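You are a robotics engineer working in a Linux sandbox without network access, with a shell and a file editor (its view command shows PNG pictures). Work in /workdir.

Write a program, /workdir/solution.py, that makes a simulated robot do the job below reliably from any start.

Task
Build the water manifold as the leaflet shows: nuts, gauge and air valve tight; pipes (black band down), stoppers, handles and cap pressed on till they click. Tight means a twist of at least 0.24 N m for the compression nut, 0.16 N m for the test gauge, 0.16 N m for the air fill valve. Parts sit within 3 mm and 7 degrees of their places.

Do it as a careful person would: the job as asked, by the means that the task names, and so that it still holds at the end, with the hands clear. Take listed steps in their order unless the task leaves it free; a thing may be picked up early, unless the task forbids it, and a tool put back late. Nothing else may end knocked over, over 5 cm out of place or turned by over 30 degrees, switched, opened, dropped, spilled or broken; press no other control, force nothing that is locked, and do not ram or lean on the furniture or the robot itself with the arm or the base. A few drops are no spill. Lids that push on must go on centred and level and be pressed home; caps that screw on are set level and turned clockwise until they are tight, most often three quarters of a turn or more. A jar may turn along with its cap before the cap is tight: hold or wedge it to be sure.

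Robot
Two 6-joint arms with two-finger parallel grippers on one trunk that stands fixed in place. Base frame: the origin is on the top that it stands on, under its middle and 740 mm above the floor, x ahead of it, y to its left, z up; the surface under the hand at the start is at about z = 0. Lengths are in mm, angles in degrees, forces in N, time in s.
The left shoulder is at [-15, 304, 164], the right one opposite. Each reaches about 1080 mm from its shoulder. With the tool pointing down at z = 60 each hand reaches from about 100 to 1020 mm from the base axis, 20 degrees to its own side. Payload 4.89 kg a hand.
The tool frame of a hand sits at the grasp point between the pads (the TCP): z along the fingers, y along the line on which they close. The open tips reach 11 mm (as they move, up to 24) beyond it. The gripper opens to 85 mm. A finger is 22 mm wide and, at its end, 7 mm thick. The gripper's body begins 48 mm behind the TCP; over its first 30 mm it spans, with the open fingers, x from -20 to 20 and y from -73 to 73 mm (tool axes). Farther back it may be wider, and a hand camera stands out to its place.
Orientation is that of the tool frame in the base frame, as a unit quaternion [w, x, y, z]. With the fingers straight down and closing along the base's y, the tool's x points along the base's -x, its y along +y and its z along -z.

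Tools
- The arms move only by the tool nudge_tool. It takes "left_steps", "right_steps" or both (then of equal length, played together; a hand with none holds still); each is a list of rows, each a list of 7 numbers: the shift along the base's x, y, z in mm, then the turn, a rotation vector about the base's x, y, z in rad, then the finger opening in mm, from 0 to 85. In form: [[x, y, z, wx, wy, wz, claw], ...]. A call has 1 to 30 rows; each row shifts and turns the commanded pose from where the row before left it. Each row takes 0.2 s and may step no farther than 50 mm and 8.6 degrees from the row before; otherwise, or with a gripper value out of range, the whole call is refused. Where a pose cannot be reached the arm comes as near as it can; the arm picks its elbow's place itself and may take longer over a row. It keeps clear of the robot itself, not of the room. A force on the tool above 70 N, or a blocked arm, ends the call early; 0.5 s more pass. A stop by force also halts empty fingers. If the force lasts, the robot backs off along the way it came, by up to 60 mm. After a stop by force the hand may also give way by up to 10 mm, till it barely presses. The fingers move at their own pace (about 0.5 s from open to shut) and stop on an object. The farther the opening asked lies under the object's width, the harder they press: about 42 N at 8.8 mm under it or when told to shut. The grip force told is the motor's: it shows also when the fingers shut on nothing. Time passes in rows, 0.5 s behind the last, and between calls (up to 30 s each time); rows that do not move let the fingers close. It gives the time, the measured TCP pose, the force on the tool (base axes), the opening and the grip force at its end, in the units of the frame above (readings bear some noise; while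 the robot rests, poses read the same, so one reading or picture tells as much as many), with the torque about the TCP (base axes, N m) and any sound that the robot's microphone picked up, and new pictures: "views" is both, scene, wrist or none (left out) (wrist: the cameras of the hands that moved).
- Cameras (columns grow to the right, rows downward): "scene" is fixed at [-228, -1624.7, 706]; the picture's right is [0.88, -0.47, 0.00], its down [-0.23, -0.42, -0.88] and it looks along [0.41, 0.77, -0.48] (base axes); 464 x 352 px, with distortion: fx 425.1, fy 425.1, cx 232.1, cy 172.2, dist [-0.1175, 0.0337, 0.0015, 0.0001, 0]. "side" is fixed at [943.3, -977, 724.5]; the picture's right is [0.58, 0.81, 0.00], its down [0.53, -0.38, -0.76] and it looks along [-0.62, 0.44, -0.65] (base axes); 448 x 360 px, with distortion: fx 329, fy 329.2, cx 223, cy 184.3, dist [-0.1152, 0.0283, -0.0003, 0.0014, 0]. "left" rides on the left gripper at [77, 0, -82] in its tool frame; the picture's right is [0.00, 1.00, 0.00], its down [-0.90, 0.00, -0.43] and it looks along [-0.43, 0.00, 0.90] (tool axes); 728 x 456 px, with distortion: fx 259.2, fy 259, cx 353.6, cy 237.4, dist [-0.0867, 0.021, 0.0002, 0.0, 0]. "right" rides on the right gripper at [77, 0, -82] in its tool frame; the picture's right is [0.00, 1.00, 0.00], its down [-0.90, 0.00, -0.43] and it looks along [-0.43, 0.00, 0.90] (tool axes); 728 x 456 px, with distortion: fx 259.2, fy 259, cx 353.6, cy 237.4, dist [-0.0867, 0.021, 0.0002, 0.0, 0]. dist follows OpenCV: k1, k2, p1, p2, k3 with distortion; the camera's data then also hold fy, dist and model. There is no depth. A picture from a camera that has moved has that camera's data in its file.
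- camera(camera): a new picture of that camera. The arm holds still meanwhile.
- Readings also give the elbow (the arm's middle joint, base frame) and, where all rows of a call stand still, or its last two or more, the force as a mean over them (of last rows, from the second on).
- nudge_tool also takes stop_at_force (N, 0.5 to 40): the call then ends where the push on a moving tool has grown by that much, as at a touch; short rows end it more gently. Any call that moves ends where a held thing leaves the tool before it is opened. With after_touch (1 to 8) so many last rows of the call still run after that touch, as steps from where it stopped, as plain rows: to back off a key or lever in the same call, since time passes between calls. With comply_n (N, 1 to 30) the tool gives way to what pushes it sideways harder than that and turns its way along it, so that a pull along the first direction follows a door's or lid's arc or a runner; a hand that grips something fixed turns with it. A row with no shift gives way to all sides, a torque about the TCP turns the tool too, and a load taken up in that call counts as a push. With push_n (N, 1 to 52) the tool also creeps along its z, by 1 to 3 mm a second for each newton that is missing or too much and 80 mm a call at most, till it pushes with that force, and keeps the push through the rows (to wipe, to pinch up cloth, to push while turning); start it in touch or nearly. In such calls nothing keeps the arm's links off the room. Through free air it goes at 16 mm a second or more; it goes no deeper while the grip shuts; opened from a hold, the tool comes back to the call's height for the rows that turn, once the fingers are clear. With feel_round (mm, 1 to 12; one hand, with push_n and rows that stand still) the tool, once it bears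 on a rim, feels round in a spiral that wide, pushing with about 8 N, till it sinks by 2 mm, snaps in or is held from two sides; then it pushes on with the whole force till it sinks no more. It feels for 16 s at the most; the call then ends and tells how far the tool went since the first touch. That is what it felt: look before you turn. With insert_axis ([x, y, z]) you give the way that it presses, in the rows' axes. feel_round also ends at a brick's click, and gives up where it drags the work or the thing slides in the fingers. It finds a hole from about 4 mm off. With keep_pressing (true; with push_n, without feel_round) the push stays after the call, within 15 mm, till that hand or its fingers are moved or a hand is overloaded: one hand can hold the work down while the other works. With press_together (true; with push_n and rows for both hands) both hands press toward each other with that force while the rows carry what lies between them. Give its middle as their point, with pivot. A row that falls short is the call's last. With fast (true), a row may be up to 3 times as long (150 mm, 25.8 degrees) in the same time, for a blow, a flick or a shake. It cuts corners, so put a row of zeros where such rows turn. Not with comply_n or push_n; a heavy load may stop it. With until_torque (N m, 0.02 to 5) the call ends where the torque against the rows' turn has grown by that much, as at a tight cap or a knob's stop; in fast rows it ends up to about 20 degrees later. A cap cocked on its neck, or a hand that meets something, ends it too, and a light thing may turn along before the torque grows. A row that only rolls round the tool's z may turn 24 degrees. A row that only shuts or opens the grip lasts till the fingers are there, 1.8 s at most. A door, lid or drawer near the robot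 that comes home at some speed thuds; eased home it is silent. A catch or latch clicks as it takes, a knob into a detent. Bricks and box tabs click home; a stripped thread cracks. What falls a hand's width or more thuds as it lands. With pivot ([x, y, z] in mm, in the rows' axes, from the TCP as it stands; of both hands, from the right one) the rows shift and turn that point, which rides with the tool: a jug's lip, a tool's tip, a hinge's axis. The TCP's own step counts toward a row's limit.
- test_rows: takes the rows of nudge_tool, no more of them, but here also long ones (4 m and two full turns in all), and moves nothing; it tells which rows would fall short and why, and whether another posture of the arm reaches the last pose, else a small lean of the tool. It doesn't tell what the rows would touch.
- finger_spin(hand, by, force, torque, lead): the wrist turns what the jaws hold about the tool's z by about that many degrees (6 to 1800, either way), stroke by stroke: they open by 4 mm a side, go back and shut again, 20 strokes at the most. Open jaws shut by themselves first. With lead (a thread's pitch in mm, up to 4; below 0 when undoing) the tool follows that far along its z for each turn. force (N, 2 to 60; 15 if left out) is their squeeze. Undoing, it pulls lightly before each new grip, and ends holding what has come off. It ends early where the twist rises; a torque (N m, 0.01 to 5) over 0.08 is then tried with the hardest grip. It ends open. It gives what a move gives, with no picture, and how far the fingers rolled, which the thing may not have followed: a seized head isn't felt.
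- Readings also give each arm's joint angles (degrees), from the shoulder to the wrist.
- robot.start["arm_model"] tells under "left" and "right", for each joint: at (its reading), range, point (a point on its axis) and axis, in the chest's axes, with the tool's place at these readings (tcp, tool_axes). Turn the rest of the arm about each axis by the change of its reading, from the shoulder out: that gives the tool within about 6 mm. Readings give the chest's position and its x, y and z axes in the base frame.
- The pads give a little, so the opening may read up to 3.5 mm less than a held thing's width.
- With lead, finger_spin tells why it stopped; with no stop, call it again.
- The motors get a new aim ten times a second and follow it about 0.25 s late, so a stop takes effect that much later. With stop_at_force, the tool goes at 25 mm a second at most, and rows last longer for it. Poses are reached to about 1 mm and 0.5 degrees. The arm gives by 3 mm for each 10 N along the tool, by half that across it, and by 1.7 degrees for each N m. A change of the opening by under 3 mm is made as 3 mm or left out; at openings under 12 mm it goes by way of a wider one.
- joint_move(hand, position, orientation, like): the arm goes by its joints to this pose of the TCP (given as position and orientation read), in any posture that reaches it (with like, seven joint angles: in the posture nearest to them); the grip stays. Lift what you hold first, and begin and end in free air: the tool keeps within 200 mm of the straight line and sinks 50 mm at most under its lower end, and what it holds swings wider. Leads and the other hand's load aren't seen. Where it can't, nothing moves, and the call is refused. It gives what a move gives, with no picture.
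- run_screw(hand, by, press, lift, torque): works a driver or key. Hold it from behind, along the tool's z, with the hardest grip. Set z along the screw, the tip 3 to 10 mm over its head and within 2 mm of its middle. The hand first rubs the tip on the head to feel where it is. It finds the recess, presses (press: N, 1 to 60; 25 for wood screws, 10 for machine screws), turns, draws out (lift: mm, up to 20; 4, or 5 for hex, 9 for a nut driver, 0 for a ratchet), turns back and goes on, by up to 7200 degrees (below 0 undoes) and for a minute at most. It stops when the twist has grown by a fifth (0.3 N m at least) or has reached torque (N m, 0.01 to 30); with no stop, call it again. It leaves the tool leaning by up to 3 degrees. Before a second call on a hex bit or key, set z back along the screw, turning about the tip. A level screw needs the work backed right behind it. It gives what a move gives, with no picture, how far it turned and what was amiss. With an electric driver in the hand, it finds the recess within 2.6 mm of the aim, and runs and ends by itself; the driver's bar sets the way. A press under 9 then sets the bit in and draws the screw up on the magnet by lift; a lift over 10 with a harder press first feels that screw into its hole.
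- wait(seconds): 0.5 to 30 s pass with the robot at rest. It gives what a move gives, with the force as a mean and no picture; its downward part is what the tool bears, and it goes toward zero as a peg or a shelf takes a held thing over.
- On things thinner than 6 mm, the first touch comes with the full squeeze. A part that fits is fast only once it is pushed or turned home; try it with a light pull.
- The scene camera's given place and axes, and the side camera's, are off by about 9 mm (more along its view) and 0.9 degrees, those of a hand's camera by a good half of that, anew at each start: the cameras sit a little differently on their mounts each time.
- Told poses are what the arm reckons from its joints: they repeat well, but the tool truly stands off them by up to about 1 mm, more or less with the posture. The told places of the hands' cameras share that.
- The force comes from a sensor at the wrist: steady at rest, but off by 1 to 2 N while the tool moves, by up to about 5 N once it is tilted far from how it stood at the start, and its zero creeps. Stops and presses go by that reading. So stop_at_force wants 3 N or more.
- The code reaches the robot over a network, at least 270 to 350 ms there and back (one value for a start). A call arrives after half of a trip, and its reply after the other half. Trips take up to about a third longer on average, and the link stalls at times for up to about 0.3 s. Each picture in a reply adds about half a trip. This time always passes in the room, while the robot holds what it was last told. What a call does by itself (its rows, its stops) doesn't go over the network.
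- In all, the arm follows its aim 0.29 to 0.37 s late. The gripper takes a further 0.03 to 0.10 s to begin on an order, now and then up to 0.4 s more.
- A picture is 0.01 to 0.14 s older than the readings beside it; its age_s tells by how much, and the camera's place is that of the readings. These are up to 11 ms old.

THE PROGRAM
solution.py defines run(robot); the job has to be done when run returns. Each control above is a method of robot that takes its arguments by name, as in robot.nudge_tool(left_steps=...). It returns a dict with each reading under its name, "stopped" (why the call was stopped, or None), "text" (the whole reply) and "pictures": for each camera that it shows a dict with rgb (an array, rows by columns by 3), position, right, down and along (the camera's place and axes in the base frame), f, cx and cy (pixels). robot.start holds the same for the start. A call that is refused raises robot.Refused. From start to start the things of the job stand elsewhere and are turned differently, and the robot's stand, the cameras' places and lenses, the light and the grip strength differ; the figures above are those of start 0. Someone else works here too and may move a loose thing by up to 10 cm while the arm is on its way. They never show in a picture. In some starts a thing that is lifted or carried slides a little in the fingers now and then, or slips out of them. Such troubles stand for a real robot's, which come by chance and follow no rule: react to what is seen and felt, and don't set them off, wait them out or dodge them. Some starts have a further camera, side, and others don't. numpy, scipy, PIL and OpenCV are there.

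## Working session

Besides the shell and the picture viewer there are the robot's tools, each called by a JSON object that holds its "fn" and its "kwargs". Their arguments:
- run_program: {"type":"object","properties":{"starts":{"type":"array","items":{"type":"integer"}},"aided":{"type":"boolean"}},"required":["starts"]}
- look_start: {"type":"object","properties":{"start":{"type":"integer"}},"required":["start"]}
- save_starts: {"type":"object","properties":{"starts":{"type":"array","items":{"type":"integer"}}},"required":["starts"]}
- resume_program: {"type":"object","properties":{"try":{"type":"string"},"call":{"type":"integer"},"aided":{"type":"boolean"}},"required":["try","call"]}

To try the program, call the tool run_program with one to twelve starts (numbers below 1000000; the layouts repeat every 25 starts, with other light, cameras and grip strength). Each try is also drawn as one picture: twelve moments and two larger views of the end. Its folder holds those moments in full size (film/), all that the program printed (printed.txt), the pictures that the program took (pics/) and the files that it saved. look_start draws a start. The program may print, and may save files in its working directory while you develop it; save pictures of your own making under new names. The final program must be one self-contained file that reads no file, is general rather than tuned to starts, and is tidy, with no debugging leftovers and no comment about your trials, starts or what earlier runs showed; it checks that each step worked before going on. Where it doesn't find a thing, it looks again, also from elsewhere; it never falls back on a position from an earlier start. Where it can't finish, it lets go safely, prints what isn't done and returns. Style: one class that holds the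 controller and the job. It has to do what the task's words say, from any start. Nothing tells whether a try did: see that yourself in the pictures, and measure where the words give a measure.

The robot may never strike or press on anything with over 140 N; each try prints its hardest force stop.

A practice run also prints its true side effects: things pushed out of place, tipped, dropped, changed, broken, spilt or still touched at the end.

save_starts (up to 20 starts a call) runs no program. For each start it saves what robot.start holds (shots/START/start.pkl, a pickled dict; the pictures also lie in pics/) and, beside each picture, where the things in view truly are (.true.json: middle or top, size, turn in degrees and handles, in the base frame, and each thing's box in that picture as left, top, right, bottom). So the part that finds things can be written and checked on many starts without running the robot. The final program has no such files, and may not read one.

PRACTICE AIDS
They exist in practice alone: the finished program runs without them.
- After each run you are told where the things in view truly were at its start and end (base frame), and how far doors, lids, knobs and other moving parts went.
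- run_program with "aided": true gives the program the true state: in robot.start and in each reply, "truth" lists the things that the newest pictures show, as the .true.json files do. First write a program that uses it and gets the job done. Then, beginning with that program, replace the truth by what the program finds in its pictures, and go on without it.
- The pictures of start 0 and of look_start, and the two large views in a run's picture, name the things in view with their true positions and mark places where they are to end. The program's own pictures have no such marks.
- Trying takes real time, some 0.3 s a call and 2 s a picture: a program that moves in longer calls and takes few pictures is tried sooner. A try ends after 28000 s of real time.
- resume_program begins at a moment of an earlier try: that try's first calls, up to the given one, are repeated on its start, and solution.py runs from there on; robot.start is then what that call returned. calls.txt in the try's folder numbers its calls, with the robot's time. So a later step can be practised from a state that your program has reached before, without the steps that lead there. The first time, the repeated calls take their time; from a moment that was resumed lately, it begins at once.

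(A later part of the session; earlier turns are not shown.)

```bash
cd /workdir; sed -n 1,540p src/p2.py
```

```text
def carried(tools, spheres):
    """Centres and radii of spheres that ride with the tool, for each of its poses."""
    return spheres[:, :3] @ tools[:, :3, :3].transpose(0, 2, 1) + tools[:, None, :3, 3], spheres[:, 3]


def joined(*groups):
    return np.concatenate([group[0] for group in groups], 1), np.concatenate([group[1] for group in groups])


def apart(a, b):
    """Distance and angle between poses."""
    trace = np.sum(a[..., :3, :3] * b[..., :3, :3], (-1, -2))
    return norm(a[..., :3, 3] - b[..., :3, 3], axis=-1), np.degrees(np.arccos(np.clip((trace - 1) / 2, -1, 1)))


def foot_blocks(arm):
    frame = pose(arm.base * [1, 1, 0])
    return [post(frame, 75, 0, 90), post(frame, 62, 0, 226)]


MAST_POLE = ([-5, 0, 80], [-150, 0, 700], 25)
MAST_FOOT = [post(pose(), 50, 0, 105), block(pose(), -90, 72, -25, 25, 72, 108)]
PARKED = np.array([[-155.0, -15, 95, 80, 90, 0]])
STEP, STEP_ANGLE = 48.0, 8.4
SNUG, ROOMY = 2.5, 15.0
GRASP_TILTS = (2, 12, -13, 22, -22, 35, -35, 45, -45, 55, -55)


# ---------------------------------------------------------------- grasps and places

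def pinch(centre, height, tilt, width, tall=False):
    """The tool pose that takes what stands at centre, with its lowest corner at height.

    A low thing is taken near that corner, a tall one nearer the middle of the pads."""
    low = -1.0 if tilt >= 0 else 1.0
    upright = 1 - abs(tilt) / 45
    inset = 11 * (max(0, np.cos(np.radians(2 * tilt))) if tall else upright * abs(upright))
    corner = np.array([centre[0] - low * inset, centre[1], height])
    return pose(corner - down(tilt) @ [low * 11, 0, tip(width)], 0, down(tilt))


def grasps(part, cramped):
    """Groups of tool poses that all hold the part alike, each with its cost.

    Where it is cramped, the fingers open less and may take the part with their edges."""
    spec, rest, groups = KINDS[part.kind], rest_of(part.pose), []
    if rest == "lying":
        centre, height = apply(part.pose, spec.lying * UP), max(1.8, spec.side - 10)
        yaw = heading(part.pose[:, 2])
        ways = [([yaw], spec.width, centre), ([yaw + 180], spec.width, centre)]
        if spec.height < 42:
            ways += [([yaw - 90, yaw + 90], (spec.height, spec.height), middle(part))]
    else:
        centre, yaw = middle(part), heading(part.pose[:, 0])
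        height = part.pose[2, 3] + spec.standing if rest == "standing" else max(1.8, spec.height - 20)
        ways = [(np.arange(0, 360, 15), spec.width, centre)]
        if part.kind == "handle":
            ways = [([yaw - 90, yaw + 90], spec.width, centre), ([yaw, yaw + 180], (14, 14), centre)]
    for yaws, width, centre in ways:
        proper = width == spec.width
        opening = round(width[1] + 6) if cramped else spec.opening if proper else round(width[1] + 14)
        for tilt, aside in [(tilt, 0) for tilt in GRASP_TILTS] + [(2, -6), (2, 8)] * bool(cramped):
            tools = spun(shifted(pinch(centre, height, tilt, width[0]), [aside, 0, 0]), centre, yaws)
            groups.append(Record(tools=tools, width=width, proper=proper, opening=opening,
                                 cost=abs(tilt) / 18 + max(0, -tilt) / 60 + abs(aside) / 3 + 3 * (not proper)))
    return groups


def tilt_for(hold):
    """The tilt of the tool at which the held part is upright."""
    return np.degrees(np.arctan2(hold[0, 2], -hold[2, 2]))


def make_site(kind, tone, x, y, entry, seat):
    """A place on the manifold: the part's foot meets it at entry and is led down to seat."""
    return Record(kind=kind, tone=tone, x=x, y=y, entry=entry, seat=seat, part=None, turned=0.0, jammed=False,
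                  name=f"{tone} {kind}" if tone else kind)


# For a thread: the height at which the part rests on it and how much further it goes, the height of
# the fingertips over the part's foot, the tilts to try, the longest stroke, and the twists (N m) at
# which the turning slows down and ends.
EASY_TILTS = (0, 20, -20, 35, -35, 45, -45)
THREADS = {
    "nut": Record(loose=65, travel=6, tips=3, tilts=(28, 35, 45, 52, -35, -45), stroke=135, snug=0.3, tight=0.7),
    "valve": Record(loose=59, travel=3, tips=-1, tilts=EASY_TILTS, stroke=180, snug=0.24, tight=0.47),
    "gauge": Record(loose=59, travel=3, tips=24, tilts=EASY_TILTS, stroke=180, snug=0.24, tight=0.55),
}


def job_sites():
    """The places in the order of the leaflet; the middle outlet comes first, while it has room."""
    outlets = sorted(OUTLETS.items(), key=lambda outlet: abs(outlet[1]))
    rounds = [("pipe", BAR_Y, 84, 68), ("ring", BAR_Y, 158, 88), ("nut", BAR_Y, 158, 82),
              ("stopper", BAR_Y, 158, 144), ("handle", VALVE_Y, 58.2, 50.5)]
    sites = [make_site(kind, tone, x, y, entry, seat) for kind, y, entry, seat in rounds for tone, x in outlets]
    return sites + [make_site("valve", None, AIR_X, BAR_Y, 63, 59), make_site("cap", None, AIR_X, BAR_Y, 97.3, 88),
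                    make_site("gauge", None, GAUGE_X, BAR_Y, 62, 59)]


def suits(part, site):
    return part.kind == site.kind and (site.kind not in ("pipe", "handle") or part.tone == site.tone)


class ManifoldBuilder:
    """Moves the arms, keeps a map of the table and does the job."""

    def __init__(self, robot):
        self.robot, self.reading = robot, robot.start
        self.arms = [arm_geometry(robot.start, name) for name in ("right", "left")]
        for arm, other in zip(self.arms, self.arms[::-1]):
            arm.other, arm.command, arm.gap = other, self.measured(arm), 85
            arm.mount, arm.calibrated, arm.parked, arm.load = np.eye(4), False, False, None
            arm.shunned = []
        self.sites, self.loose = job_sites(), []
        self.manifold = self.rack = self.easel = None
        self.bare, self.seen = np.zeros((2, *TABLE.shape[:2]), bool)
        self.unknown = np.full(TABLE.shape[:2], -200.0)
        self.last_loss, self.sought = None, None
        self.searches, self.clicks, self.cramped = 0, 0, 0
        self.chance = np.random.default_rng(0)

    # ------------------------------------------------------------ readings and moves

    def measured(self, arm):
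        w, x, y, z = self.reading[f"{arm.name}_orientation"]
        return pose(self.reading[f"{arm.name}_position"], 0, Rotation.from_quat([x, y, z, w]).as_matrix())

    def sensed(self, what):
        return np.array(self.reading[f"{self.arm.name}_{what}"])

    def play(self, rows, **options):
        rows = np.array(rows, float).tolist()
        self.reading = self.robot.nudge_tool(**{f"{self.arm.name}_steps": rows}, **options)
        self.arm.gap, self.arm.parked = round(rows[-1][6]), False
        self.clicks += any(sound in str(self.reading.get("heard")) for sound in ("snap", "click"))
        return self.reading["stopped"]

    def follow(self, tools, gap=None, last_gap=None, step=STEP, **options):
        """Sets the gap and moves in straight lines through the poses; tells whether the tool got to the last."""
        arm, rows, poses = self.arm, [], []
        gap = arm.gap if gap is None else gap
        if gap != arm.gap:
            rows, poses = [[0] * 6 + [gap]], [arm.command]
        for a, b in zip([arm.command, *tools], tools):
            rotation = Rotation.from_matrix(b[:3, :3] @ a[:3, :3].T).as_rotvec()
            count = int(max(norm(b[:3, 3] - a[:3, 3]) / step, np.degrees(norm(rotation)) / STEP_ANGLE)) + 1
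            row = np.r_[(b[:3, 3] - a[:3, 3]) / count, rotation / count, gap]
            rows += [row] * count
            poses += [pose(a[:3, 3] + k * row[:3], 0, Rotation.from_rotvec(k * row[3:6]).as_matrix() @ a[:3, :3])
                      for k in range(1, count + 1)]
        if last_gap not in (None, gap):
            rows, poses = rows + [[0] * 6 + [last_gap]], poses + poses[-1:]
        for first in range(0, len(rows), 30):
            stopped = self.play(rows[first:first + 30], **options)
            arm.command = poses[first:first + 30][-1]
            distance, angle = apart(arm.command, self.measured(arm))
            if stopped or distance > 1.2 or angle > 1:
                aim, arm.command = arm.command, self.measured(arm)
                if not stopped and "out of reach" in self.reading["text"] and (distance > 3 or angle > 2):
                    arm.shunned.append(aim)
                    return False
                if stopped:
                    return False
        return True

    def grip(self, gap):
        self.play([[0] * 6 + [gap]])

    def push(self, force, **options):
        """Presses straight down from where the tool is."""
        rows = [[0] * 6 + [self.arm.gap]] * (1 if options else 8)
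        self.play(rows, push_n=force, insert_axis=[0, 0, -1], **options)
        self.arm.command = self.measured(self.arm)

    def align(self, tool):
        """Moves to a pose and takes up what is left of the error."""
        arrived = self.follow([tool])
        if arrived and norm((self.measured(self.arm) - tool)[:2, 3]) > 0.55:
            self.arm.command = self.measured(self.arm)
            arrived = self.follow([tool])
        return arrived

    def holds(self, width):
        return width[0] - 3.6 < self.sensed("finger_gap") < width[1] + 2

    # ------------------------------------------------------------ room to move

    def mounted(self):
        return [site.part for site in self.sites if site.part]

    def obstacles(self, ignore=()):
        blocks = []
        if self.manifold is not None:
            blocks += manifold_blocks(self.manifold)
        if self.rack is not None:
            blocks += [block(self.rack, *limits) for limits in RACK_BOXES]
            blocks += [post(self.rack, 5, 0, 45, (x, 0)) for x in RACK_PEGS]
        if self.easel is not None:
            blocks += [block(self.easel @ EASEL_LEAN, -4, 30, -218, 218, 0, 305),
                       block(self.easel, 0, 170, -218, 218, 0, 4), block(self.easel, 70, 170, -218, 218, 0, 120)]
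        for parts, frame in ((self.loose, np.eye(4)), (self.mounted(), self.manifold)):
            for part in parts:
                if not any(part is other for other in ignore):
                    blocks += part_blocks(part.kind, frame @ part.pose)
        return blocks

    def clearance(self, arm, tools, gap, load=None, ignore=(), planning=True):
        """The room that arm and hand have at each tool pose; negative where it can't be taken.

        While planning, the other arm is taken to be parked."""
        tools = np.array(tools)
        flat = tools.reshape(-1, 4, 4)
        joints, room = joints_for(arm, flat), np.full(len(flat), -99.0)
        usable = ((joints > JOINT_RANGE[0]) & (joints < JOINT_RANGE[1])).all(1)
        for refused in arm.shunned:
            distance, angle = apart(flat, refused)
            usable &= (distance > 20) | (angle > 12)
        spheres = hand_spheres(gap)
        if load:
            spheres = np.vstack([spheres, load_spheres(load.part.kind, load.hold)])
        outline = np.vstack([hand_spheres(85)[:4], hand_spheres(85)[4::3]])
        others = posture(arm.other, PARKED if planning else joints_for(arm.other, arm.other.command[None]))[1]
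        others.append((arm.other.base * [1, 1, 0], arm.other.base, 72))
        blocks = self.obstacles(ignore) + MAST_FOOT
        for chunk in np.array_split(np.flatnonzero(usable), usable.sum() // 60 + 1) if usable.any() else ():
            links = posture(arm, joints[chunk])[1]
            wrist, limbs = beads(links[4:]), beads(links[1:4])
            centres, radii = joined(carried(flat[chunk], spheres), wrist, beads(links[3:4]))
            far_end = joined(carried(flat[chunk], outline), wrist)
            whole = joined(far_end, limbs)
            cells = np.clip((centres[..., :2] - TABLE[0, 0, :2]) / CELL + 0.5, 0, np.array(TABLE.shape[:2]) - 1)
            outside, height = self.unknown[cells[..., 0].astype(int), cells[..., 1].astype(int)], centres[..., 2]
            unseen = np.max([outside, (height - 100 + 1.75 * outside) / 2, height - 280], 0) + 6 * self.cramped
            body = np.min([block_distance(*far_end, foot_blocks(arm)) - 11,
                           capsule_distance(*far_end, *links[0]) - 20,
                           capsule_distance(*far_end, *links[1]) - 32,
                           capsule_distance(*whole, *MAST_POLE) - 12,
                           *[capsule_distance(*whole, *link) - 35 for link in others]], 0)
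            room[chunk] = np.min([2 * (body + 12 * self.cramped), block_distance(centres, radii, blocks),
                                  (np.minimum(unseen, height + 12 * (radii == 0)) - radii).min(1)], 0)
        return room.reshape(tools.shape[:-2])

    def leg(self, a, b, fineness=1):
        """Tool poses, one row apart, along a straight line between two postures."""
        tools = posture(self.arm, np.linspace(a, b, 25))[0]
        distance, angle = apart(tools[1:], tools[:-1])
        rows = np.r_[0, np.cumsum(np.maximum(distance / STEP, angle / STEP_ANGLE) + 1e-6)]
        stations = np.linspace(0, rows[-1], (int(rows[-1] * 1.04) + 1) * fineness + 1)
        return posture(self.arm, a + np.interp(stations, rows, np.linspace(0, 1, 25))[:, None] * (b - a))[0]

    def route(self, goal, gap, margin, scatter):
        """The shortest free way over waypoints above, behind and scattered round both ends, or None."""
        arm, ends = self.arm, np.array([self.arm.command, goal])
        nodes = list(ends)
        for end, joints in zip(ends, np.nan_to_num(joints_for(arm, ends))):
            for tool in (end, backed(end, 80), backed(end, 170)):
                nodes += [shifted(tool, (z - tool[2, 3]) * UP) for z in (230, 330) if z > tool[2, 3] + 30]
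            nodes += [shifted(end, 60 * UP), backed(end, 80), backed(end, 170)]
            nodes += list(posture(arm, np.array([[joints[0], lift, elbow, lift + elbow, 90, joints[5]]
                                                 for lift, elbow in ((0, 97), (-8, 88), (22, 62))]))[0])
            for x, y, z, yaw in self.chance.uniform([-80, -80, 10, -30], [80, 80, 170, 30], (scatter, 4)):
                nodes.append(pose(end[:3, 3] + [x, y, z], yaw, end[:3, :3]))
        room = self.clearance(arm, nodes, gap, arm.load, planning=False)
        keep = [0, 1] + [k for k in range(2, len(nodes)) if room[k] > margin * 2 / 3]
        joints, room = joints_for(arm, np.array(nodes)[keep]), room[keep]
        if np.isnan(joints).any():
            return None

        def free(i, j):
            tools = self.leg(joints[i], joints[j], 2)[1:]
            need = np.minimum.reduce([np.full(len(tools), margin)] + [
                room[k] - 1.5 + 0.1 * apart(tools, nodes[keep[k]])[0] for k in (i, j)])
            return (self.clearance(arm, tools, gap, arm.load, planning=False) >= need).all()

        def length(i, j):
            return norm((joints[i] - joints[j]) * [1.5, 1.5, 1.2, 0.8, 1, 1]) / STEP_ANGLE

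        queue, reached = [(0.0, 0.0, [0])], set()
        tests = 0
        while queue and tests < 900:
            _, cost, way = heapq.heappop(queue)
            tests += way[-1] not in reached
            if way[-1] in reached or (len(way) > 1 and not free(*way[-2:])):
                continue
            if way[-1] == 1:
                legs = [self.leg(joints[i], joints[j]) for i, j in zip(way, way[1:])]
                return list(np.concatenate(legs)[1:])
            reached.add(way[-1])
            for k in set(range(len(joints))) - reached:
                total = cost + length(way[-1], k) + 2
                heapq.heappush(queue, (total + 1.3 * length(k, 1), total, way + [k]))
        return None

    def travel(self, goal, gap=None):
        """Goes to a pose by a free way; the fingers narrow first, if they can, and widen last."""
        arm = self.arm
        gap = arm.gap if gap is None else gap
        for _ in range(3):
            narrow = gap < arm.gap and self.clearance(arm, arm.command, gap) > 1
            on_way = gap if narrow else arm.gap
            way = self.route(goal, on_way, ROOMY, 0) or self.route(goal, on_way, ROOMY / 2, 25)
            if way is None:
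                arm.shunned.append(goal)
                return False
            if self.follow(way, on_way, gap):
                return True
            if arm.load and not self.holds(arm.load.width):
                return False
        return False

    def park(self):
        arm = self.arm
        if not arm.parked:
            if not self.travel(posture(arm, PARKED)[0][0]):
                raise RuntimeError(f"the {arm.name} arm finds no way to its resting place")
            arm.parked = True

    def use(self, arm):
        """Makes this the working arm, with the other out of its way and its camera measured."""
        if not arm.other.parked:
            self.arm = arm.other
            self.park()
        self.arm = arm
        if not arm.calibrated and self.manifold is not None:
            self.calibrate()

    # ------------------------------------------------------------ looking

    def picture(self):
        arm = self.arm
        picture = self.robot.camera(camera=arm.name)["pictures"][arm.name]
        view = make_view(picture, arm.mount, self.measured(arm), min(float(self.sensed("finger_gap")), 85),
                         5 if arm.calibrated else 18)
        if arm.load:
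            load = arm.load
            view.fingers |= grown(silhouette(view, KINDS[load.part.kind].model.solids, view.tool @ load.hold), 8)
        return view

    def look_at(self, target, distance, yaw=None, tilt=0):
        """A picture of a place from the best free pose, or None where there is none."""
        arm = self.arm
        eye_to_tool = np.array([-77, 0, 82]) - distance * np.array([-0.14, 0, 0.99])
        yaws, tilts = np.arange(0, 360, 30) + (yaw or 0), np.array([0, 10, 20, 35, -15, -30])
        tools = np.concatenate([spun(pose(target + down(lean) @ eye_to_tool, 0, down(lean)), target, yaws)
                                for lean in tilts])
        joints = joints_for(arm, tools)
        costs = np.repeat(abs(tilts - tilt) / 10, len(yaws)) + self.effort(arm, joints)
        if yaw is not None:
            costs += np.tile(abs((yaws - yaw + 180) % 360 - 180) / 10, len(tilts))
        for k in np.argsort(costs)[:np.isfinite(costs).sum()]:
            sight = np.linspace(apply(tools[k], [77, 0, -82]), target, 12)[None]
            hidden = min(capsule_distance(sight, 0, *link)[0] for link in posture(arm, joints[k:k + 1])[1][:2]) < 20
            if not hidden and self.clearance(arm, tools[k], 85, arm.load) > ROOMY:
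                if self.travel(tools[k], None if arm.load else 85):
                    return self.picture()
        return None

    def effort(self, arm, joints):
        """A cost for the way from where the arm is to each posture."""
        return np.nan_to_num(abs(joints - joints_for(arm, arm.command)).max(-1) / 120, nan=np.inf)

    def chart(self, view):
        """Enters the bare mat that a picture shows; what is neither that nor known is kept clear of."""
        bare, seen = from_above(view, view.mat)
        self.bare |= bare
        self.seen |= seen
        self.outline_unknown()

    def outline_unknown(self):
        known = self.obstacles() + [post(pose(), 80, 0, 9)]
        known += [post(pose(arm.base * [1, 1, 0]), 110, 0, 9) for arm in self.arms]
        unknown = ~self.bare
        unknown[unknown] = block_distance(TABLE[unknown][:, None], np.zeros(1), known) >= FAR
        unknown = binary_opening(unknown, np.ones((7, 7)))
        self.unknown = CELL * (distance_transform_edt(~unknown) - distance_transform_edt(unknown))

    def manifold_model(self):
        """The manifold as it is built so far; only the pipes are sure enough to be fitted to."""
        solids, covers = list(MANIFOLD.solids), []
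        for part in self.mounted():
            placed = [apply(part.pose, corners) for corners in KINDS[part.kind].model.solids]
            (solids if part.kind == "pipe" else covers).extend(placed)
        return shape(solids, covers)

    def rack_model(self):
        pipes = [apply(inv(self.rack) @ part.pose, corners) for part in self.racked()
                 for corners in KINDS["pipe"].model.solids]
        return shape(RACK.solids + pipes)

    def racked(self):
        return [part for part in self.loose if part.racked]

    def track(self, view, model, frame):
        """The pose of a board that was last at frame, or None if the picture doesn't tell."""
        found, quality = fit_on_table([view], model, frame, (4, 4, 2, 2), (6, 4, 3, 2, 1.5), 4)
        if quality > 0.42 and bare_share(view, model.solids[:1], found) < 0.05:
            return found
        quality, found = settle(view, model, frame)
        if quality > 0.5 and bare_share(view, model.solids[:1], found) < 0.05:
            return found
        quality, found = find_board([view], model)
        return found if quality > 0.55 else None

    def overview(self):
        """Looks over the table from high up until the manifold is found."""
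        arm, views = self.arm, []
        for x, y, tilt in ((330, -290, 0), (330, -290, 22), (350, 0, 5), (350, -620, 5), (480, -200, -10)):
            if self.travel(pose([x, y * arm.mirror[1], 400], 0, down(tilt)), None if arm.load else 85):
                views.append(self.picture())
                self.chart(views[-1])
            quality, found = find_board(views, self.manifold_model()) if len(views) > 1 else (0, None)
            if quality > 0.42:
                self.manifold = found
                self.outline_unknown()
                return views
        raise RuntimeError("the manifold is nowhere to be seen")

    def place_easel(self):
        score, found = find_easel(self.bare, self.seen, self.manifold[:3, 3])
        if score > 0.4:
            self.easel = found
            self.outline_unknown()

    def calibrate(self):
        """Finds how the hand's camera truly sits, from pictures of the manifold from all round."""
        arm, model, marks = self.arm, self.manifold_model(), box(-150, 150, -57, 57, 0, 60)
        spread = np.array([10, 10, 3, 4, 4, 4, 0.6, 0.6, 0.6])
        over = 40 + 60 * bool(self.mounted())

        def place(values, view):
            return view.told @ inv(twist(values[3:])) @ inv(view.told) @ slid(self.manifold, values[:3])

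        def misses(values):
            return np.concatenate([values / spread] + [
                (apply(place(values, view), marks) - apply(frame, marks)).ravel() for view, frame in sights])

        for attempt in range(3):
            sights = []
            for x, distance, yaw, tilt in ((0, 270, 0, 20), (40, 220, 90, 0), (0, 240, 180, 0), (-40, 220, -90, 10)):
                view = self.look_at(apply(self.manifold, [x, 0, over]), distance, yaw + 20 * attempt, tilt)
                if view:
                    self.chart(view)
                    guess = settle(view, model, self.manifold)[1]
                    values, quality = fit([view], model, lambda trial, _: guess @ twist(trial),
                                          (5, 5, 5, 1, 1, 1), (8, 6, 4, 3, 2, 1.5), 5)
                    if quality > 0.45:
                        sights.append((view, guess @ twist(values)))
            if len(sights) > 2:
                views = [view for view, _ in sights]
                values, quality = fit(views, model, place, spread, (4, 3, 2, 1.5, 1.5), 4,
                                      least_squares(misses, np.zeros(9)).x)
                if quality > 0.45:
                    self.manifold = slid(self.manifold, values[:3])
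                    arm.mount, arm.calibrated = twist(values[3:]), True
                    return self.correct(views)
        raise RuntimeError(f"the {arm.name} camera can't be measured against the manifold")

    def correct(self, views):
        for view in views:
            view.eye = view.told @ self.arm.mount
            mask_fingers(view, 5)
        return views

    def place_rack(self, views):
        """Finds the rack, and the pipes on its pegs by their colours."""
        on_manifold = (abs(apply(inv(self.manifold), TABLE)) < [180, 65, 1]).all(-1)
        quality, found = find_board(views, RACK, on_manifold)
        if quality < 0.5:
            return
        self.rack = fit_on_table(views, RACK, found, (3, 3, 2), (3, 2, 1.5), 4)[0]
        self.loose = [part for part in self.loose if not part.racked]
        frames, votes = [pose(apply(self.rack, [x, 0, RACK_TOP])) for x in RACK_PEGS], [Counter() for _ in RACK_PEGS]
        for view in views:
            hidden = view.fingers.copy()
            for k in np.argsort([norm((frame - view.eye)[:3, 3]) for frame in frames]):
                shown = silhouette(view, [cylinder(5, 45, 85)], frames[k]) & ~hidden
                hidden |= silhouette(view, [cylinder(9, 0, 92)], frames[k])
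                if shown.sum() > 20:
                    votes[k][None if view.mat[shown].mean() > 0.3 else tone_of(view.tone[shown])] += shown.sum()
        for frame, tones in zip(frames, votes):
            tone = max(tones, key=tones.get, default=None)
            if tone in OUTLETS:
                self.loose.append(make_part("pipe", tone, frame, racked=True))
        self.outline_unknown()

    def move_rack(self, found):
        for part in self.racked():
            part.pose = pose([*(found @ inv(self.rack) @ part.pose)[:2, 3], RACK_TOP])
        self.rack = found

    def forget(self, part):
        self.loose = [other for other in self.loose if other is not part]

    def lose(self, part):
        self.forget(part)
        self.last_loss = middle(part)

    def notice(self, view, target=None):
        """Brings the map up to date with a picture; the target is measured anew in any case."""
        model = self.manifold_model()
        if bare_share(view, model.solids[:1], self.manifold) > 0.08:
            found = self.track(view, model, self.manifold)
            self.manifold = self.manifold if found is None else found
        if self.rack is not None and bare_share(view, RACK.solids[:1], self.rack) > 0.1:
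            found = self.track(view, self.rack_model(), self.rack)
            self.move_rack(self.rack if found is None else found)
        unknown = silhouette(view, model.skins, self.manifold)
        if self.rack is not None:
            unknown |= silhouette(view, self.rack_model().skins, self.rack)
        if self.easel is not None:
            unknown |= silhouette(view, EASEL.skins, self.easel)
        for arm in self.arms:
            unknown |= silhouette(view, [cylinder(75, 0, 60)], pose(arm.base * [1, 1, 0]))
        unknown = grown(unknown, 2) | view.fingers
        hidden = unknown.copy()
        for part in [part for part in self.loose if not part.racked]:
            drawn = silhouette(view, KINDS[part.kind].model.solids, part.pose)
            shown, distance = drawn & ~hidden, norm(middle(part) - view.eye[:3, 3])
            settled = part is not target and part.score > 1.05 and distance > 0.8 * part.range
            if shown.sum() > max(30, 0.5 * drawn.sum()) and distance < 450 and view.mat[shown].mean() > 0.8:
                self.lose(part)
            elif settled and view.mat[shown].sum() < 0.4 * shown.sum():
                unknown |= grown(drawn, 2)
        for found in find_parts(view, unknown, self.manifold[:3, 3]):
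            near = [part for part in self.loose
                    if norm((middle(part) - middle(found))[:2]) < 0.9 * (KINDS[part.kind].side + KINDS[found.kind].side)]
            if not near:
                self.loose.append(found)
            elif not near[0].racked and (doubt(found) < 1.5 * doubt(near[0]) or near[0] is target):
                vars(near[0]).update(vars(found))
        self.chart(view)

    def viewpoints(self):
        """Places to look at for a missing part: where one was lost, then all round the manifold."""
        centre = self.manifold[:3, 3]
        places = [] if self.last_loss is None else [self.last_loss * [1, 1, 0]]
```

```bash
cd /workdir; sed -n 540,1080p src/p2.py; cat src/tail.py; cat mk.sh
```

```text
        places = [] if self.last_loss is None else [self.last_loss * [1, 1, 0]]
        grid = [np.array([x, centre[1] + y, 0]) for x in (130, 420) for y in (-440, -220, 0, 200, 380)]
        return places + sorted(grid, key=lambda place: norm(place - (places[0] if places else centre)))

    def search(self, satisfied, rounds):
        """Looks from one place after another, each round from another side, till it is satisfied."""
        for _ in range(rounds):
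            for place in self.viewpoints():
                if satisfied():
                    return True
                view = self.look_at(place, 340, (0, 120, -120)[self.searches % 3])
                if view is None and self.searches:
                    self.use(self.arm.other)
                    view = self.look_at(place, 340)
                if view:
                    if any(site.kind == "pipe" and not site.part and not self.candidates(site) for site in self.sites):
                        self.place_rack([view])
                    self.notice(view)
            self.searches += 1
        return satisfied()

    def wanted(self, site):
        return sum(suits(site, other) for other in self.sites if not other.part)

    def candidates(self, site):
        """The surest of the parts that suit a site, no more than are still wanted."""
        return sorted([part for part in self.loose if suits(part, site)], key=doubt)[:self.wanted(site)]

    def all_found(self):
        return all(sum(part.score > 1.02 for part in self.candidates(site)) == self.wanted(site) for site in self.sites)

    def survey(self):
        """Finds the manifold, the easel, the rack and all parts."""
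        for self.arm in self.arms:
            self.follow([shifted(self.arm.command, max(0, 400 - self.arm.command[2, 3]) * UP)])
        self.use(self.arms[0])
        views = self.overview()
        self.place_easel()
        views = self.calibrate() + self.correct(views)
        for y in (280, -340):
            view = self.look_at(np.array([300, self.manifold[1, 3] + y, 0]), 370, 0, 10)
            if view:
                self.chart(view)
                views.append(view)
        self.place_easel()
        self.place_rack(views)
        for view in views:
            self.notice(view)
        self.search(self.all_found, 1)

    def see_manifold(self):
        """Measures the manifold from where the hand is; False if it had to go and look for it."""
        model, view = self.manifold_model(), self.picture()
        found = self.track(view, model, self.manifold)
        steep = view.eye[2, 2] < -0.65
        if found is not None and (steep or apart(found, self.manifold)[0] < 3):
            self.manifold = found if steep else self.manifold
            return True
        view = self.look_at(apply(self.manifold, [0, 0, 80]), 280)
        found = view and self.track(view, model, self.manifold)
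        if found is None:
            self.overview()
        else:
            self.manifold = found
        return False

    # ------------------------------------------------------------ planning

    def rated(self, arm, tools, paths, gap, ignore=(), need=SNUG):
        """(cost, tool) for the tool poses whose paths are free, the best first."""
        room = self.clearance(arm, tools, gap, ignore=ignore)
        tools, room = tools[room > need], room[room > need]
        if len(tools):
            room = np.minimum(room, self.clearance(arm, paths(tools), gap, ignore=ignore).min(0))
        costs = np.maximum(0, 12 - room) / 3 + self.effort(arm, joints_for(arm, tools))
        return [(costs[k], tools[k]) for k in np.argsort(costs) if room[k] > need]

    def standoff(self, part):
        return 90 if part.kind in ("pipe", "gauge") else 60

    def lift(self, part):
        return (60 if part.racked else 25) * UP

    def headroom(self, kind):
        """How far the fingers rise to be clear of a part that they have let go."""
        return 78 if kind == "pipe" else 45

    def ways_off(self, part, tools):
        """Poses on the way to each grasp and on the way up from it."""
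        away = [backed(tools, self.standoff(part) * share) for share in (0.2, 0.4, 0.7, 1)]
        return away + [shifted(tools, self.lift(part) * share) for share in (0.5, 1)]

    def picks(self, arm, part, group):
        return self.rated(arm, group.tools, lambda tools: self.ways_off(part, tools), group.opening, [part],
                          1.2 if self.cramped else SNUG)

    def entry_poses(self, site, hold):
        """The tool poses that set the held part upright on the mouth of its place."""
        upright = pose(attitude=down(tilt_for(hold)))
        mouth = apply(self.manifold, [site.x, site.y, site.entry])
        tool = shifted(upright, mouth - (upright @ hold)[:3, 3])
        if site.kind == "handle":
            return spun(tool, mouth, heading(self.manifold[:, 0]) - heading((tool @ hold)[:, 0]) + np.array([0, 180]))
        return spun(tool, mouth, heading(self.manifold[:, 0]) + np.arange(0, 360, 15))

    def placings(self, arm, site, hold, need=SNUG):
        tilt, depth = tilt_for(hold), site.entry - site.seat
        if abs(hold[1, 2]) > 0.1 or abs(tilt) > 58:
            return []
        own_pipe = [other.part for other in self.sites if other.x == site.x and other.kind == "pipe"]
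        ignore = own_pipe if site.kind in ("ring", "nut") else ()
        heights = np.linspace(-depth, self.headroom(site.kind), 7)
        rated = self.rated(arm, self.entry_poses(site, hold), lambda tools: [shifted(tools, z * UP) for z in heights],
                           round(KINDS[site.kind].width[1] + 7), ignore, need)
        return [(cost + abs(tilt) / 25 + max(0, -tilt) / 90, tool) for cost, tool in rated]

    def switching(self, arm):
        return 0 if arm is self.arm else 2.5 if arm.calibrated else 4

    def direct_plan(self, parts, site, known):
        """The best way to take one of the parts and bring it straight to its place, or None."""
        options = [(group.cost + self.switching(arm), arm, part, group)
                   for part in parts for group in grasps(part, self.cramped) if group.proper for arm in self.arms]
        best = None
        for cost, arm, part, group in sorted(options, key=lambda option: option[0]):
            if best and cost >= best.cost - 0.5:
                break
            hold = inv(group.tools[0]) @ part.pose
            key = (arm.name, *hold[:3, 2:].round(1).ravel())
            if key not in known:
                known[key] = self.placings(arm, site, hold)
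            picks = known[key] and self.picks(arm, part, group)
            if picks and (not best or cost + picks[0][0] + known[key][0][0] < best.cost):
                best = Record(cost=cost + picks[0][0] + known[key][0][0], arm=arm, part=part, group=group,
                              tool=picks[0][1], rest=None)
        return best

    def open_spots(self, part):
        """Places on the bare mat with much room, near the manifold and handy for an arm."""
        free = self.bare | (self.unknown > 60)
        free[free] = block_distance(TABLE[free][:, None], np.zeros(1), self.obstacles([part]) + MAST_FOOT) > 3
        room = CELL * distance_transform_edt(free)
        awkward = np.min([abs(norm(TABLE[..., :2] - arm.base[:2], axis=2) - 520) for arm in self.arms], 0)
        merit = np.minimum(room, 100) - 0.06 * norm(TABLE - self.manifold[:3, 3], axis=2) - 0.05 * awkward
        merit[(room < 38) | (awkward > 200) | (TABLE[..., 0] < 130)] = -np.inf
        spots = []
        while len(spots) < 8 and np.isfinite(merit.max()):
            spots.append(TABLE[np.unravel_index(merit.argmax(), merit.shape)])
            merit[norm(TABLE - spots[-1], axis=2) < 90] = -np.inf
        return spots

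    def put_downs(self, arm, part, hold, opening, spots):
        """(cost, tool, pose of the part) for setting it down as it was taken or a quarter turned."""
        spec, options, rise = KINDS[part.kind], [], self.headroom(part.kind) * UP
        taken = part.pose @ inv(hold)
        tilt = np.degrees(np.arctan2(taken[2, 0], -taken[2, 2]))
        for lean in (tilt, tilt - 90, tilt + 90):
            tool = pose(attitude=down(lean))
            frame = tool @ hold
            rest = rest_of(frame)
            turned = lean != tilt
            if abs(lean) > 58 or rest not in rests(part.kind) or (turned and frame[2, 2] < part.pose[2, 2] + 0.5):
                continue
            tool[2, 3] = {"standing": 0, "lying": spec.side, "inverted": spec.height}[rest] - frame[2, 3]
            drop = max(0, 1 - apply(tool, box(-11, 11, 0, 0, 0, tip(spec.width[0])))[:, 2].min())
            if drop > (10 if rest == "lying" else 3):
                continue
            centre = apply(tool @ hold, spec.height / 2 * UP) * [1, 1, 0]
            for order, spot in enumerate(spots):
                tools = spun(shifted(tool, spot - centre + drop * UP), spot, np.arange(0, 360, 20))
                options += [(cost + order / 3 - 3 * frame[2, 2], tool, shifted(tool @ hold, -drop * UP))
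                            for cost, tool in self.rated(arm, tools, lambda tools: [shifted(tools, rise)],
                                                         opening, [part])]
        return sorted(options, key=lambda option: option[0])

    def staging_plan(self, parts, site, known, stages):
        """A way to set a part down elsewhere, so that it gets to its place after so many such stages."""
        options = [(group.cost + self.switching(arm), arm, part, group)
                   for part in parts for group in grasps(part, self.cramped) for arm in self.arms]
        spots, tried = self.open_spots(parts[0]), set()
        for _, arm, part, group in sorted(options, key=lambda option: option[0]):
            for _, pick in self.picks(arm, part, group)[:1]:
                for _, _, frame in self.put_downs(arm, part, inv(pick) @ part.pose, group.opening, spots):
                    staged, rest = make_part(part.kind, part.tone, frame), rest_of(frame)
                    direction = frame[:2, 2] if rest == "lying" else frame[:2, 0] * (part.kind == "handle")
                    key = (rest, *middle(staged).round(-1), *(2 * direction).round())
                    if key in tried or (rest == "lying" and sum(old[0] == rest for old in tried) >= 36 / stages ** 2):
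                        continue
                    tried.add(key)
                    everything = self.loose
                    self.forget(part)
                    onward = self.plan([staged], site, known, stages - 1)
                    self.loose = everything
                    if onward and onward.cost < 11:
                        return Record(cost=onward.cost, arm=arm, part=part, group=group, tool=pick, rest=frame)
        return None

    def plan(self, parts, site, known, stages):
        if stages:
            return self.staging_plan(parts, site, known, stages)
        return self.direct_plan(parts, site, known)

    def best_plan(self, site):
        """The plan with the fewest stages that isn't awkward."""
        parts, known, awkward = self.candidates(site), {}, None
        for stages in range(3):
            plan = self.plan(parts, site, known, stages)
            if plan and plan.cost < 13:
                return plan
            awkward = awkward or plan
        return awkward

    def stroke_plan(self, site):
        """The arm, tilt and range of headings in which a part can be turned on its thread."""
        thread, spec, best = THREADS[site.kind], KINDS[site.kind], None
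        yaws, gap = np.arange(0, 360, 5), round(spec.width[1] + 6)
        for arm in (self.arm, self.arm.other):
            for tilt in thread.tilts:
                floor = self.switching(arm) * 5 + abs(tilt) / 5 + 3 * (tilt < 0)
                if best and floor + 1200 / thread.stroke >= best.cost:
                    continue
                tools = self.stroke_poses(site, tilt, yaws)
                room = self.clearance(arm, [tools, shifted(tools, -thread.travel * UP)], gap, ignore=[site.part]).min(0)
                roll = joints_for(arm, tools)[:, 5]
                steps = (room > SNUG) & np.roll(room > SNUG, -1) & (abs(np.roll(roll, -1) - roll) < 30)
                for first in np.flatnonzero(steps & ~np.roll(steps, 1)):
                    span = 5 * np.argmin(np.roll(steps, -first))
                    sweep, centre = min(span, thread.stroke), yaws[first] + span / 2
                    gate = self.stroke_poses(site, tilt, [centre])[0]
                    way = [backed(gate, distance) for distance in (15, 30, 50, 80)]
                    if (sweep >= 25 and (not best or floor + 1200 / sweep < best.cost)
                            and self.clearance(arm, way, gap, ignore=[site.part]).min() > SNUG):
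                        best = Record(cost=floor + 1200 / sweep, arm=arm, tilt=tilt, centre=centre, sweep=sweep, gap=gap)
        return best

    def stroke_poses(self, site, tilt, yaws):
        thread, axis = THREADS[site.kind], apply(self.manifold, [site.x, site.y, 0])
        return spun(pinch(axis, thread.loose + thread.tips, tilt, KINDS[site.kind].width[0], True), axis, yaws)

    # ------------------------------------------------------------ handling

    def measure(self, part):
        """Measures a part from the pose before its grasp; False if it is no longer there."""
        view = self.picture()
        if part.racked:
            found = self.track(view, self.rack_model(), self.rack)
            self.move_rack(self.rack if found is None else found)
        part.range = np.inf
        self.notice(view, part)
        if part.range == np.inf and any(part is other for other in self.loose):
            model = KINDS[part.kind].model
            found, quality = fit_on_table([view], model, part.pose, (3, 3, 6), (5, 4, 3, 2, 1.5), 1, middle(part))
            if quality > 0.4 and bare_share(view, model.solids, found) < 0.35:
                part.pose, part.range = found, norm(middle(part) - view.eye[:3, 3])
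            else:
                self.lose(part)
        return any(part is other for other in self.loose)

    def take(self, plan):
        """Picks the part up as planned; False if that came to nothing."""
        arm, part, group, kind = self.arm, plan.part, plan.group, plan.part.kind
        if not self.travel(backed(plan.tool, self.standoff(part)), group.opening):
            return False
        if not self.measure(part) or part.kind != kind:
            return False
        tools = np.concatenate([other.tools for other in grasps(part, self.cramped) if other.width == group.width])
        distance, angle = apart(tools, plan.tool)
        best = np.argmin(distance + angle)
        tool, start = tools[best], arm.command
        room = self.clearance(arm, [tool, *self.ways_off(part, tool)], group.opening, ignore=[part]).min()
        if distance[best] > 12 or angle[best] > 14 or room < 1:
            return False
        if self.align(backed(tool, self.standoff(part) - 10)) and self.follow([tool], step=5, stop_at_force=8):
< truncated lines 274-394 >
                self.push(52)
            home = touched and (self.clicks > clicks or self.measured(arm)[2, 3] < tool[2, 3] + 1.2)
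            self.follow([shifted(tool, 55 * UP)])
            if not touched:
                self.last_loss, site.part = tool[:3, 3], None
            if home or not touched:
                return home
        return False

    def swing(self, site, angle, rate, gap, torque, feed=0.0):
        """Shuts the fingers to the gap and turns clockwise about the thread's axis; returns how far."""
        arm, count = self.arm, int(np.ceil(angle / rate))
        start, axis = self.measured(arm), apply(self.manifold, [site.x, site.y, site.part.pose[2, 3] + 10])
        rows = [[0] * 6 + [gap]] * (gap != arm.gap) + [[0, 0, -feed / count, 0, 0, -np.radians(angle) / count, gap]] * count
        if self.play(rows, pivot=(axis - start[:3, 3]).tolist(), until_torque=torque):
            arm.command = self.measured(arm)
            return max(0.0, (heading(start[:, 1]) - heading(arm.command[:, 1]) + 90) % 360 - 90)
        arm.command = shifted(spun(start, axis, [-angle])[0], -feed * UP)
        return angle

    def strain(self, site, sweep):
        """A slow stroke with the hardest grip; returns how far it went and the twist that it met."""
        limit, idle, angle = THREADS[site.kind].tight, self.sensed("torque")[2], 0.0
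        self.grip(0)
        while True:
            felt = self.sensed("torque")[2] - idle
            if angle > sweep - 1 or (angle > 60 and felt < 0.15) or not self.holds(KINDS[site.kind].width):
                return angle, min(felt, 0.9 * limit)
            angle += self.swing(site, min(sweep - angle, 35), 1.2, 0, max(limit - max(felt, 0), 0.2))
            if self.reading["stopped"]:
                return angle, limit * ("torque grew" in self.reading["stopped"])

    def reach_thread(self, site):
        """Brings a hand before the part and measures the manifold; returns the plan of the strokes or None."""
        checked = False
        for _ in range(4):
            plan = self.stroke_plan(site)
            if plan is None:
                self.cramped = min(self.cramped + 1, 2)
                continue
            self.use(plan.arm)
            if self.travel(backed(self.stroke_poses(site, plan.tilt, [plan.centre])[0], 80), plan.gap):
                if checked or self.see_manifold():
                    return plan
                checked = True
        return None

    def tighten(self, site):
        """Screws the part down stroke by stroke, and at last slowly against its stop."""
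        thread, width, plan = THREADS[site.kind], KINDS[site.kind].width, self.reach_thread(site)
        if plan is None:
            return False

        def arc(first, last):
            """Tool poses between two angles from the beginning of the stroke."""
            angles = np.linspace(last, first, int(abs(last - first) / (STEP_ANGLE - 0.4)) + 1, endpoint=False)
            tools = self.stroke_poses(site, plan.tilt, plan.centre + plan.sweep / 2 - angles[::-1])
            return list(shifted(tools, (site.part.pose[2, 3] - thread.loose) * UP))

        at, felt, missing = plan.sweep / 2, 0.0, False
        gate = arc(at, at)[0]
        arrived = self.align(backed(gate, 60)) and self.follow([gate], step=5, stop_at_force=8)
        while arrived and felt < thread.tight and site.turned < 4000 and self.follow(arc(at, 0), plan.gap):
            if felt > 0.15:
                at, felt = self.strain(site, plan.sweep)
            else:
                feed = plan.sweep * thread.travel / 1200
                at = self.swing(site, plan.sweep, 8, round(width[0] - 5), thread.snug, feed)
                felt = thread.snug * bool(self.reading["stopped"])
            if not self.holds(width):
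                missing = not site.turned
                break
            site.turned += max(at, 5)
            site.part.pose[2, 3] = thread.loose - thread.travel * min(site.turned / 1200, 1)
            if self.reading["stopped"]:
                self.grip(plan.gap)
                self.arm.command = self.measured(self.arm)
        self.follow(arc(at, plan.sweep / 2) * arrived + [backed(gate, 80)], plan.gap)
        if missing:
            self.last_loss, site.part = gate[:3, 3], None
        if felt >= thread.tight and site.turned < 500 and not site.jammed:
            site.jammed = True
            return False
        return felt >= thread.tight

    def fetch(self, site):
        """Takes a part for the site and either mounts it or sets it down in a better place."""
        if self.last_loss is not self.sought:
            self.search(lambda: len(self.candidates(site)) == self.wanted(site), 1)
            self.sought = self.last_loss
        if not self.search(lambda: bool(self.candidates(site)), 3):
            raise RuntimeError(f"no {site.name} is to be found")
        plan = self.best_plan(site)
        if plan is None:
            if self.cramped == 2:
                self.search(lambda: False, 1)
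            self.cramped = min(self.cramped + 1, 2)
            return
        self.use(plan.arm)
        if self.take(plan):
            if plan.rest is None:
                self.insert(site)
            else:
                self.put_down(plan.rest)

    def complete(self, site):
        """Mounts the part of one site and makes it fast."""
        self.cramped = 0
        for _ in range(14):
            if not site.part:
                self.fetch(site)
            elif site.kind == "ring" or site.part.home:
                return
            elif site.kind in THREADS:
                if self.tighten(site):
                    return
            elif self.press_home(site):
                return
        raise RuntimeError(f"the {site.name} could not be made fast")

    def withdraw(self):
        """Sets down what is still held and takes the hands clear."""
        try:
            if self.arm.load:
                self.put_down()
            self.park()
        except (RuntimeError, self.robot.Refused) as trouble:
            print(f"Could not withdraw: {trouble}.")

    def build(self):
        waiting = list(self.sites)
        try:
            self.survey()
            while waiting:
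                self.complete(waiting[0])
                print(f"Done: {waiting.pop(0).name}.")
        except (RuntimeError, self.robot.Refused) as trouble:
            print(f"Stopped: {trouble}. Not done: {', '.join(site.name for site in waiting)}.")
        self.withdraw()


def run(robot):
    ManifoldBuilder(robot).build()


# ================================================================ development tail
import pickle
import sys
import time
import traceback

MODE = "@MODE@"
console, LOG = print, None


def print(*things):
    if LOG:
        LOG.write(" ".join(map(str, things)) + "\n")
    else:
        console(*things)


def short(frame):
    return None if frame is None else f"[{frame[0, 3]:.1f} {frame[1, 3]:.1f} {frame[2, 3]:.1f} yaw {heading(frame[:, 0]):.1f}]"


def describe(part):
    axis = part.pose[:, 2] if rest_of(part.pose) == "lying" else part.pose[:, 0]
    return f"{part.tone} {part.kind} {rest_of(part.pose)} {middle(part)[:2].round(1)} dir {heading(axis):.0f} r{part.range:.0f} s{part.score:.2f}"


def tool_text(tool):
    tilt = np.degrees(np.arctan2(tool[2, 0], -tool[2, 2]))
    return f"[{tool[0, 3]:.1f} {tool[1, 3]:.1f} {tool[2, 3]:.1f}] yaw {heading(tool[:, 1]) - 90:.0f} tilt {tilt:.0f}"


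class Spy:
    def __init__(self, robot):
        self.robot, self.start, self.Refused, self.count = robot, robot.start, robot.Refused, 0
        self.live = getattr(robot, "replay", None) is not True
        self.tape = open("tape.pkl", "wb") if self.live else None
        self.keep("start", {}, robot.start)

    def keep(self, name, arguments, reply):
        if self.live:
            reply = dict(reply)
            reply["pictures"] = {k: {**p, "rgb": cv2.imencode(".png", p["rgb"])[1]} for k, p in reply.get("pictures", {}).items()}
            pickle.dump((name, arguments, reply), self.tape)
            self.tape.flush()

    def nudge_tool(self, **arguments):
        reply = self.robot.nudge_tool(**arguments)
        self.count += 1
        self.keep("nudge_tool", arguments, reply)
        hand = "left" if "left_steps" in arguments else "right"
        w, x, y, z = reply[f"{hand}_orientation"]
        tool = pose(reply[f"{hand}_position"], 0, Rotation.from_quat([x, y, z, w]).as_matrix())
        rows = arguments[f"{hand}_steps"]
        options = " ".join(f"{k}={v}" for k, v in arguments.items() if k not in ("left_steps", "right_steps", "pivot", "insert_axis"))
        note = ""
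        if reply.get("heard"):
            note += f" HEARD {reply['heard']}"
        if reply["stopped"]:
            note += f" STOP {reply['stopped'][:90]}"
        if "out of reach" in reply["text"]:
            note += " REACH " + reply["text"][reply["text"].index("out of reach") - 30:][:220].replace("\n", " ")
        print(f"   #{self.count} t{reply['clock']:.0f} {hand[0]} {len(rows)}r g{rows[-1][6]:.0f} {options} -> {tool_text(tool)} gap {reply[hand + '_finger_gap']}"
              f" F {reply[hand + '_contact_force']} Tz {reply[hand + '_torque'][2]}{note}")
        return reply

    def camera(self, **arguments):
        reply = self.robot.camera(**arguments)
        self.count += 1
        self.keep("camera", arguments, reply)
        print(f"   #{self.count} picture")
        return reply


def brief(value):
    if isinstance(value, Record):
        fields = vars(value)
        if "entry" in fields:
            return value.name
        if "group" in fields:
            return (f"plan {value.arm.name} direct={value.rest is None} cost={fields.get('cost', 0):.1f} w={value.group.width} "
                    f"{describe(value.part)} tool {tool_text(value.tool)}" + ("" if value.rest is None else f" rest {short(value.rest)} {rest_of(value.rest)}"))
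        if "sweep" in fields:
            return f"strokes {value.arm.name} tilt {value.tilt} centre {value.centre} sweep {value.sweep}"
        if "kind" in fields:
            return describe(value)
        return fields.get("name", "view")
    if isinstance(value, np.ndarray) and value.shape == (4, 4):
        return short(value)
    if isinstance(value, np.ndarray):
        return str(value.round(0))
    if isinstance(value, (list, tuple)):
        return f"{len(value)} items"
    return "fn" if callable(value) else str(value)


def traced(name):
    method = getattr(ManifoldBuilder, name)

    def wrapper(self, *arguments, **options):
        print(f"> {name}({', '.join(map(brief, arguments))})")
        began = time.process_time()
        result = method(self, *arguments, **options)
        print(f"< {name} = {brief(result)} cpu {time.process_time() - began:.1f}")
        if name in ("calibrate", "see_manifold"):
            print("  manifold", short(self.manifold), "mount", self.arm.mount[:3, 3].round(2),
                  np.degrees(Rotation.from_matrix(self.arm.mount[:3, :3]).as_rotvec()).round(2))
        if name == "measure":
            print("  measured", describe(arguments[0]))
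        if name == "survey":
            report(self)
            save_state(self, "survey.pkl")
        if name == "complete":
            save_state(self, f"state_{self.robot.count}.pkl")
        return result

    setattr(ManifoldBuilder, name, wrapper)


def save_state(self, name):
    if self.robot.live:
        with open(name, "wb") as file:
            pickle.dump({k: v for k, v in vars(self).items() if k != "robot"}, file)


def report(self):
    print("manifold", short(self.manifold), "rack", short(self.rack), "easel", short(self.easel))
    for part in sorted(self.loose, key=lambda part: part.kind):
        print("    ", describe(part))


for traced_name in ("survey overview calibrate search see_manifold best_plan stroke_plan measure take put_down bring lead_home "
                    "insert press_home tighten strain complete park track").split():
    traced(traced_name)


class Dropper(ManifoldBuilder):
    """Fault injection: lets go of parts in mid-carry; tightens one thread only."""
    drop = False

    def play(self, rows, **options):
        if self.drop and self.arm.load and len(rows) > 4 and not options:
            self.drop = False
            k = self.dice.integers(0, len(rows))
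            print(f"DROP {self.arm.load.part.tone} {self.arm.load.part.kind} in row {k} of {len(rows)}")
            rows = [list(row) for row in rows[:k + 2]]
            for row in rows[k:]:
                row[6] = min(85, self.arm.load.width[1] + 12)
            super().play(rows)
            super().play([[0] * 6 + [0]])
            self.reading["stopped"] = "injected"
            return "injected"
        return super().play(rows, **options)

    def tighten(self, site):
        return super().tighten(site) if site is self.chosen else True

    def search(self, satisfied, rounds):
        return super().search(satisfied, 1 if rounds == 1 else 0)

    def build(self):
        self.dice = np.random.default_rng(int(abs(self.robot.start["pictures"]["scene"]["position"][0]) * 10))
        self.chosen = [site for site in self.sites if site.kind in THREADS][self.dice.choice([0, 1, 2, 3, 3, 3, 4])]
        self.survey()
        for site in list(self.sites):
            if not any(site is other for other in self.sites):
                continue
            self.drop = self.dice.random() < (0.3 if site.kind in ("pipe", "valve") else 0.45) and site is not self.chosen
            try:
                self.complete(site)
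            except RuntimeError as trouble:
                print("SKIP", site.name, trouble)
                if self.arm.load:
                    break
                for x, yaw in ((-80, 0), (80, 0), (-80, 180), (80, 180)):
                    self.look_at(apply(self.manifold, [x, 0, 20]), 290, yaw)
                self.sites = [other for other in self.sites if other is not site and not (
                    site.kind in ("pipe", "valve") and (other.x, other.y) == (site.x, site.y))]
        self.withdraw()


def run(robot):
    global LOG
    if getattr(robot, "replay", None) is not True:
        LOG = open("log.txt", "w", buffering=1)
    builder = (Dropper if MODE == "drop" else ManifoldBuilder)(Spy(robot))
    try:
        if MODE == "survey":
            builder.survey()
        else:
            builder.build()
    except Exception:
        print(traceback.format_exc())
        console('CRASH', traceback.format_exc()[-300:])
    report(builder)
    save_state(builder, "end.pkl")
    console("calls", builder.robot.count, "clock", builder.reading.get("clock"), "mounted", len(builder.mounted()), "loose", len(builder.loose))
#!/bin/bash
# usage: mk.sh MODE
cd /workdir; cat src/p1.py src/p2.py > mb.py; (cat mb.py; sed "s/@MODE@/$1/" src/tail.py) > solution.py; python3 -c "import solution" && echo built $1
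```

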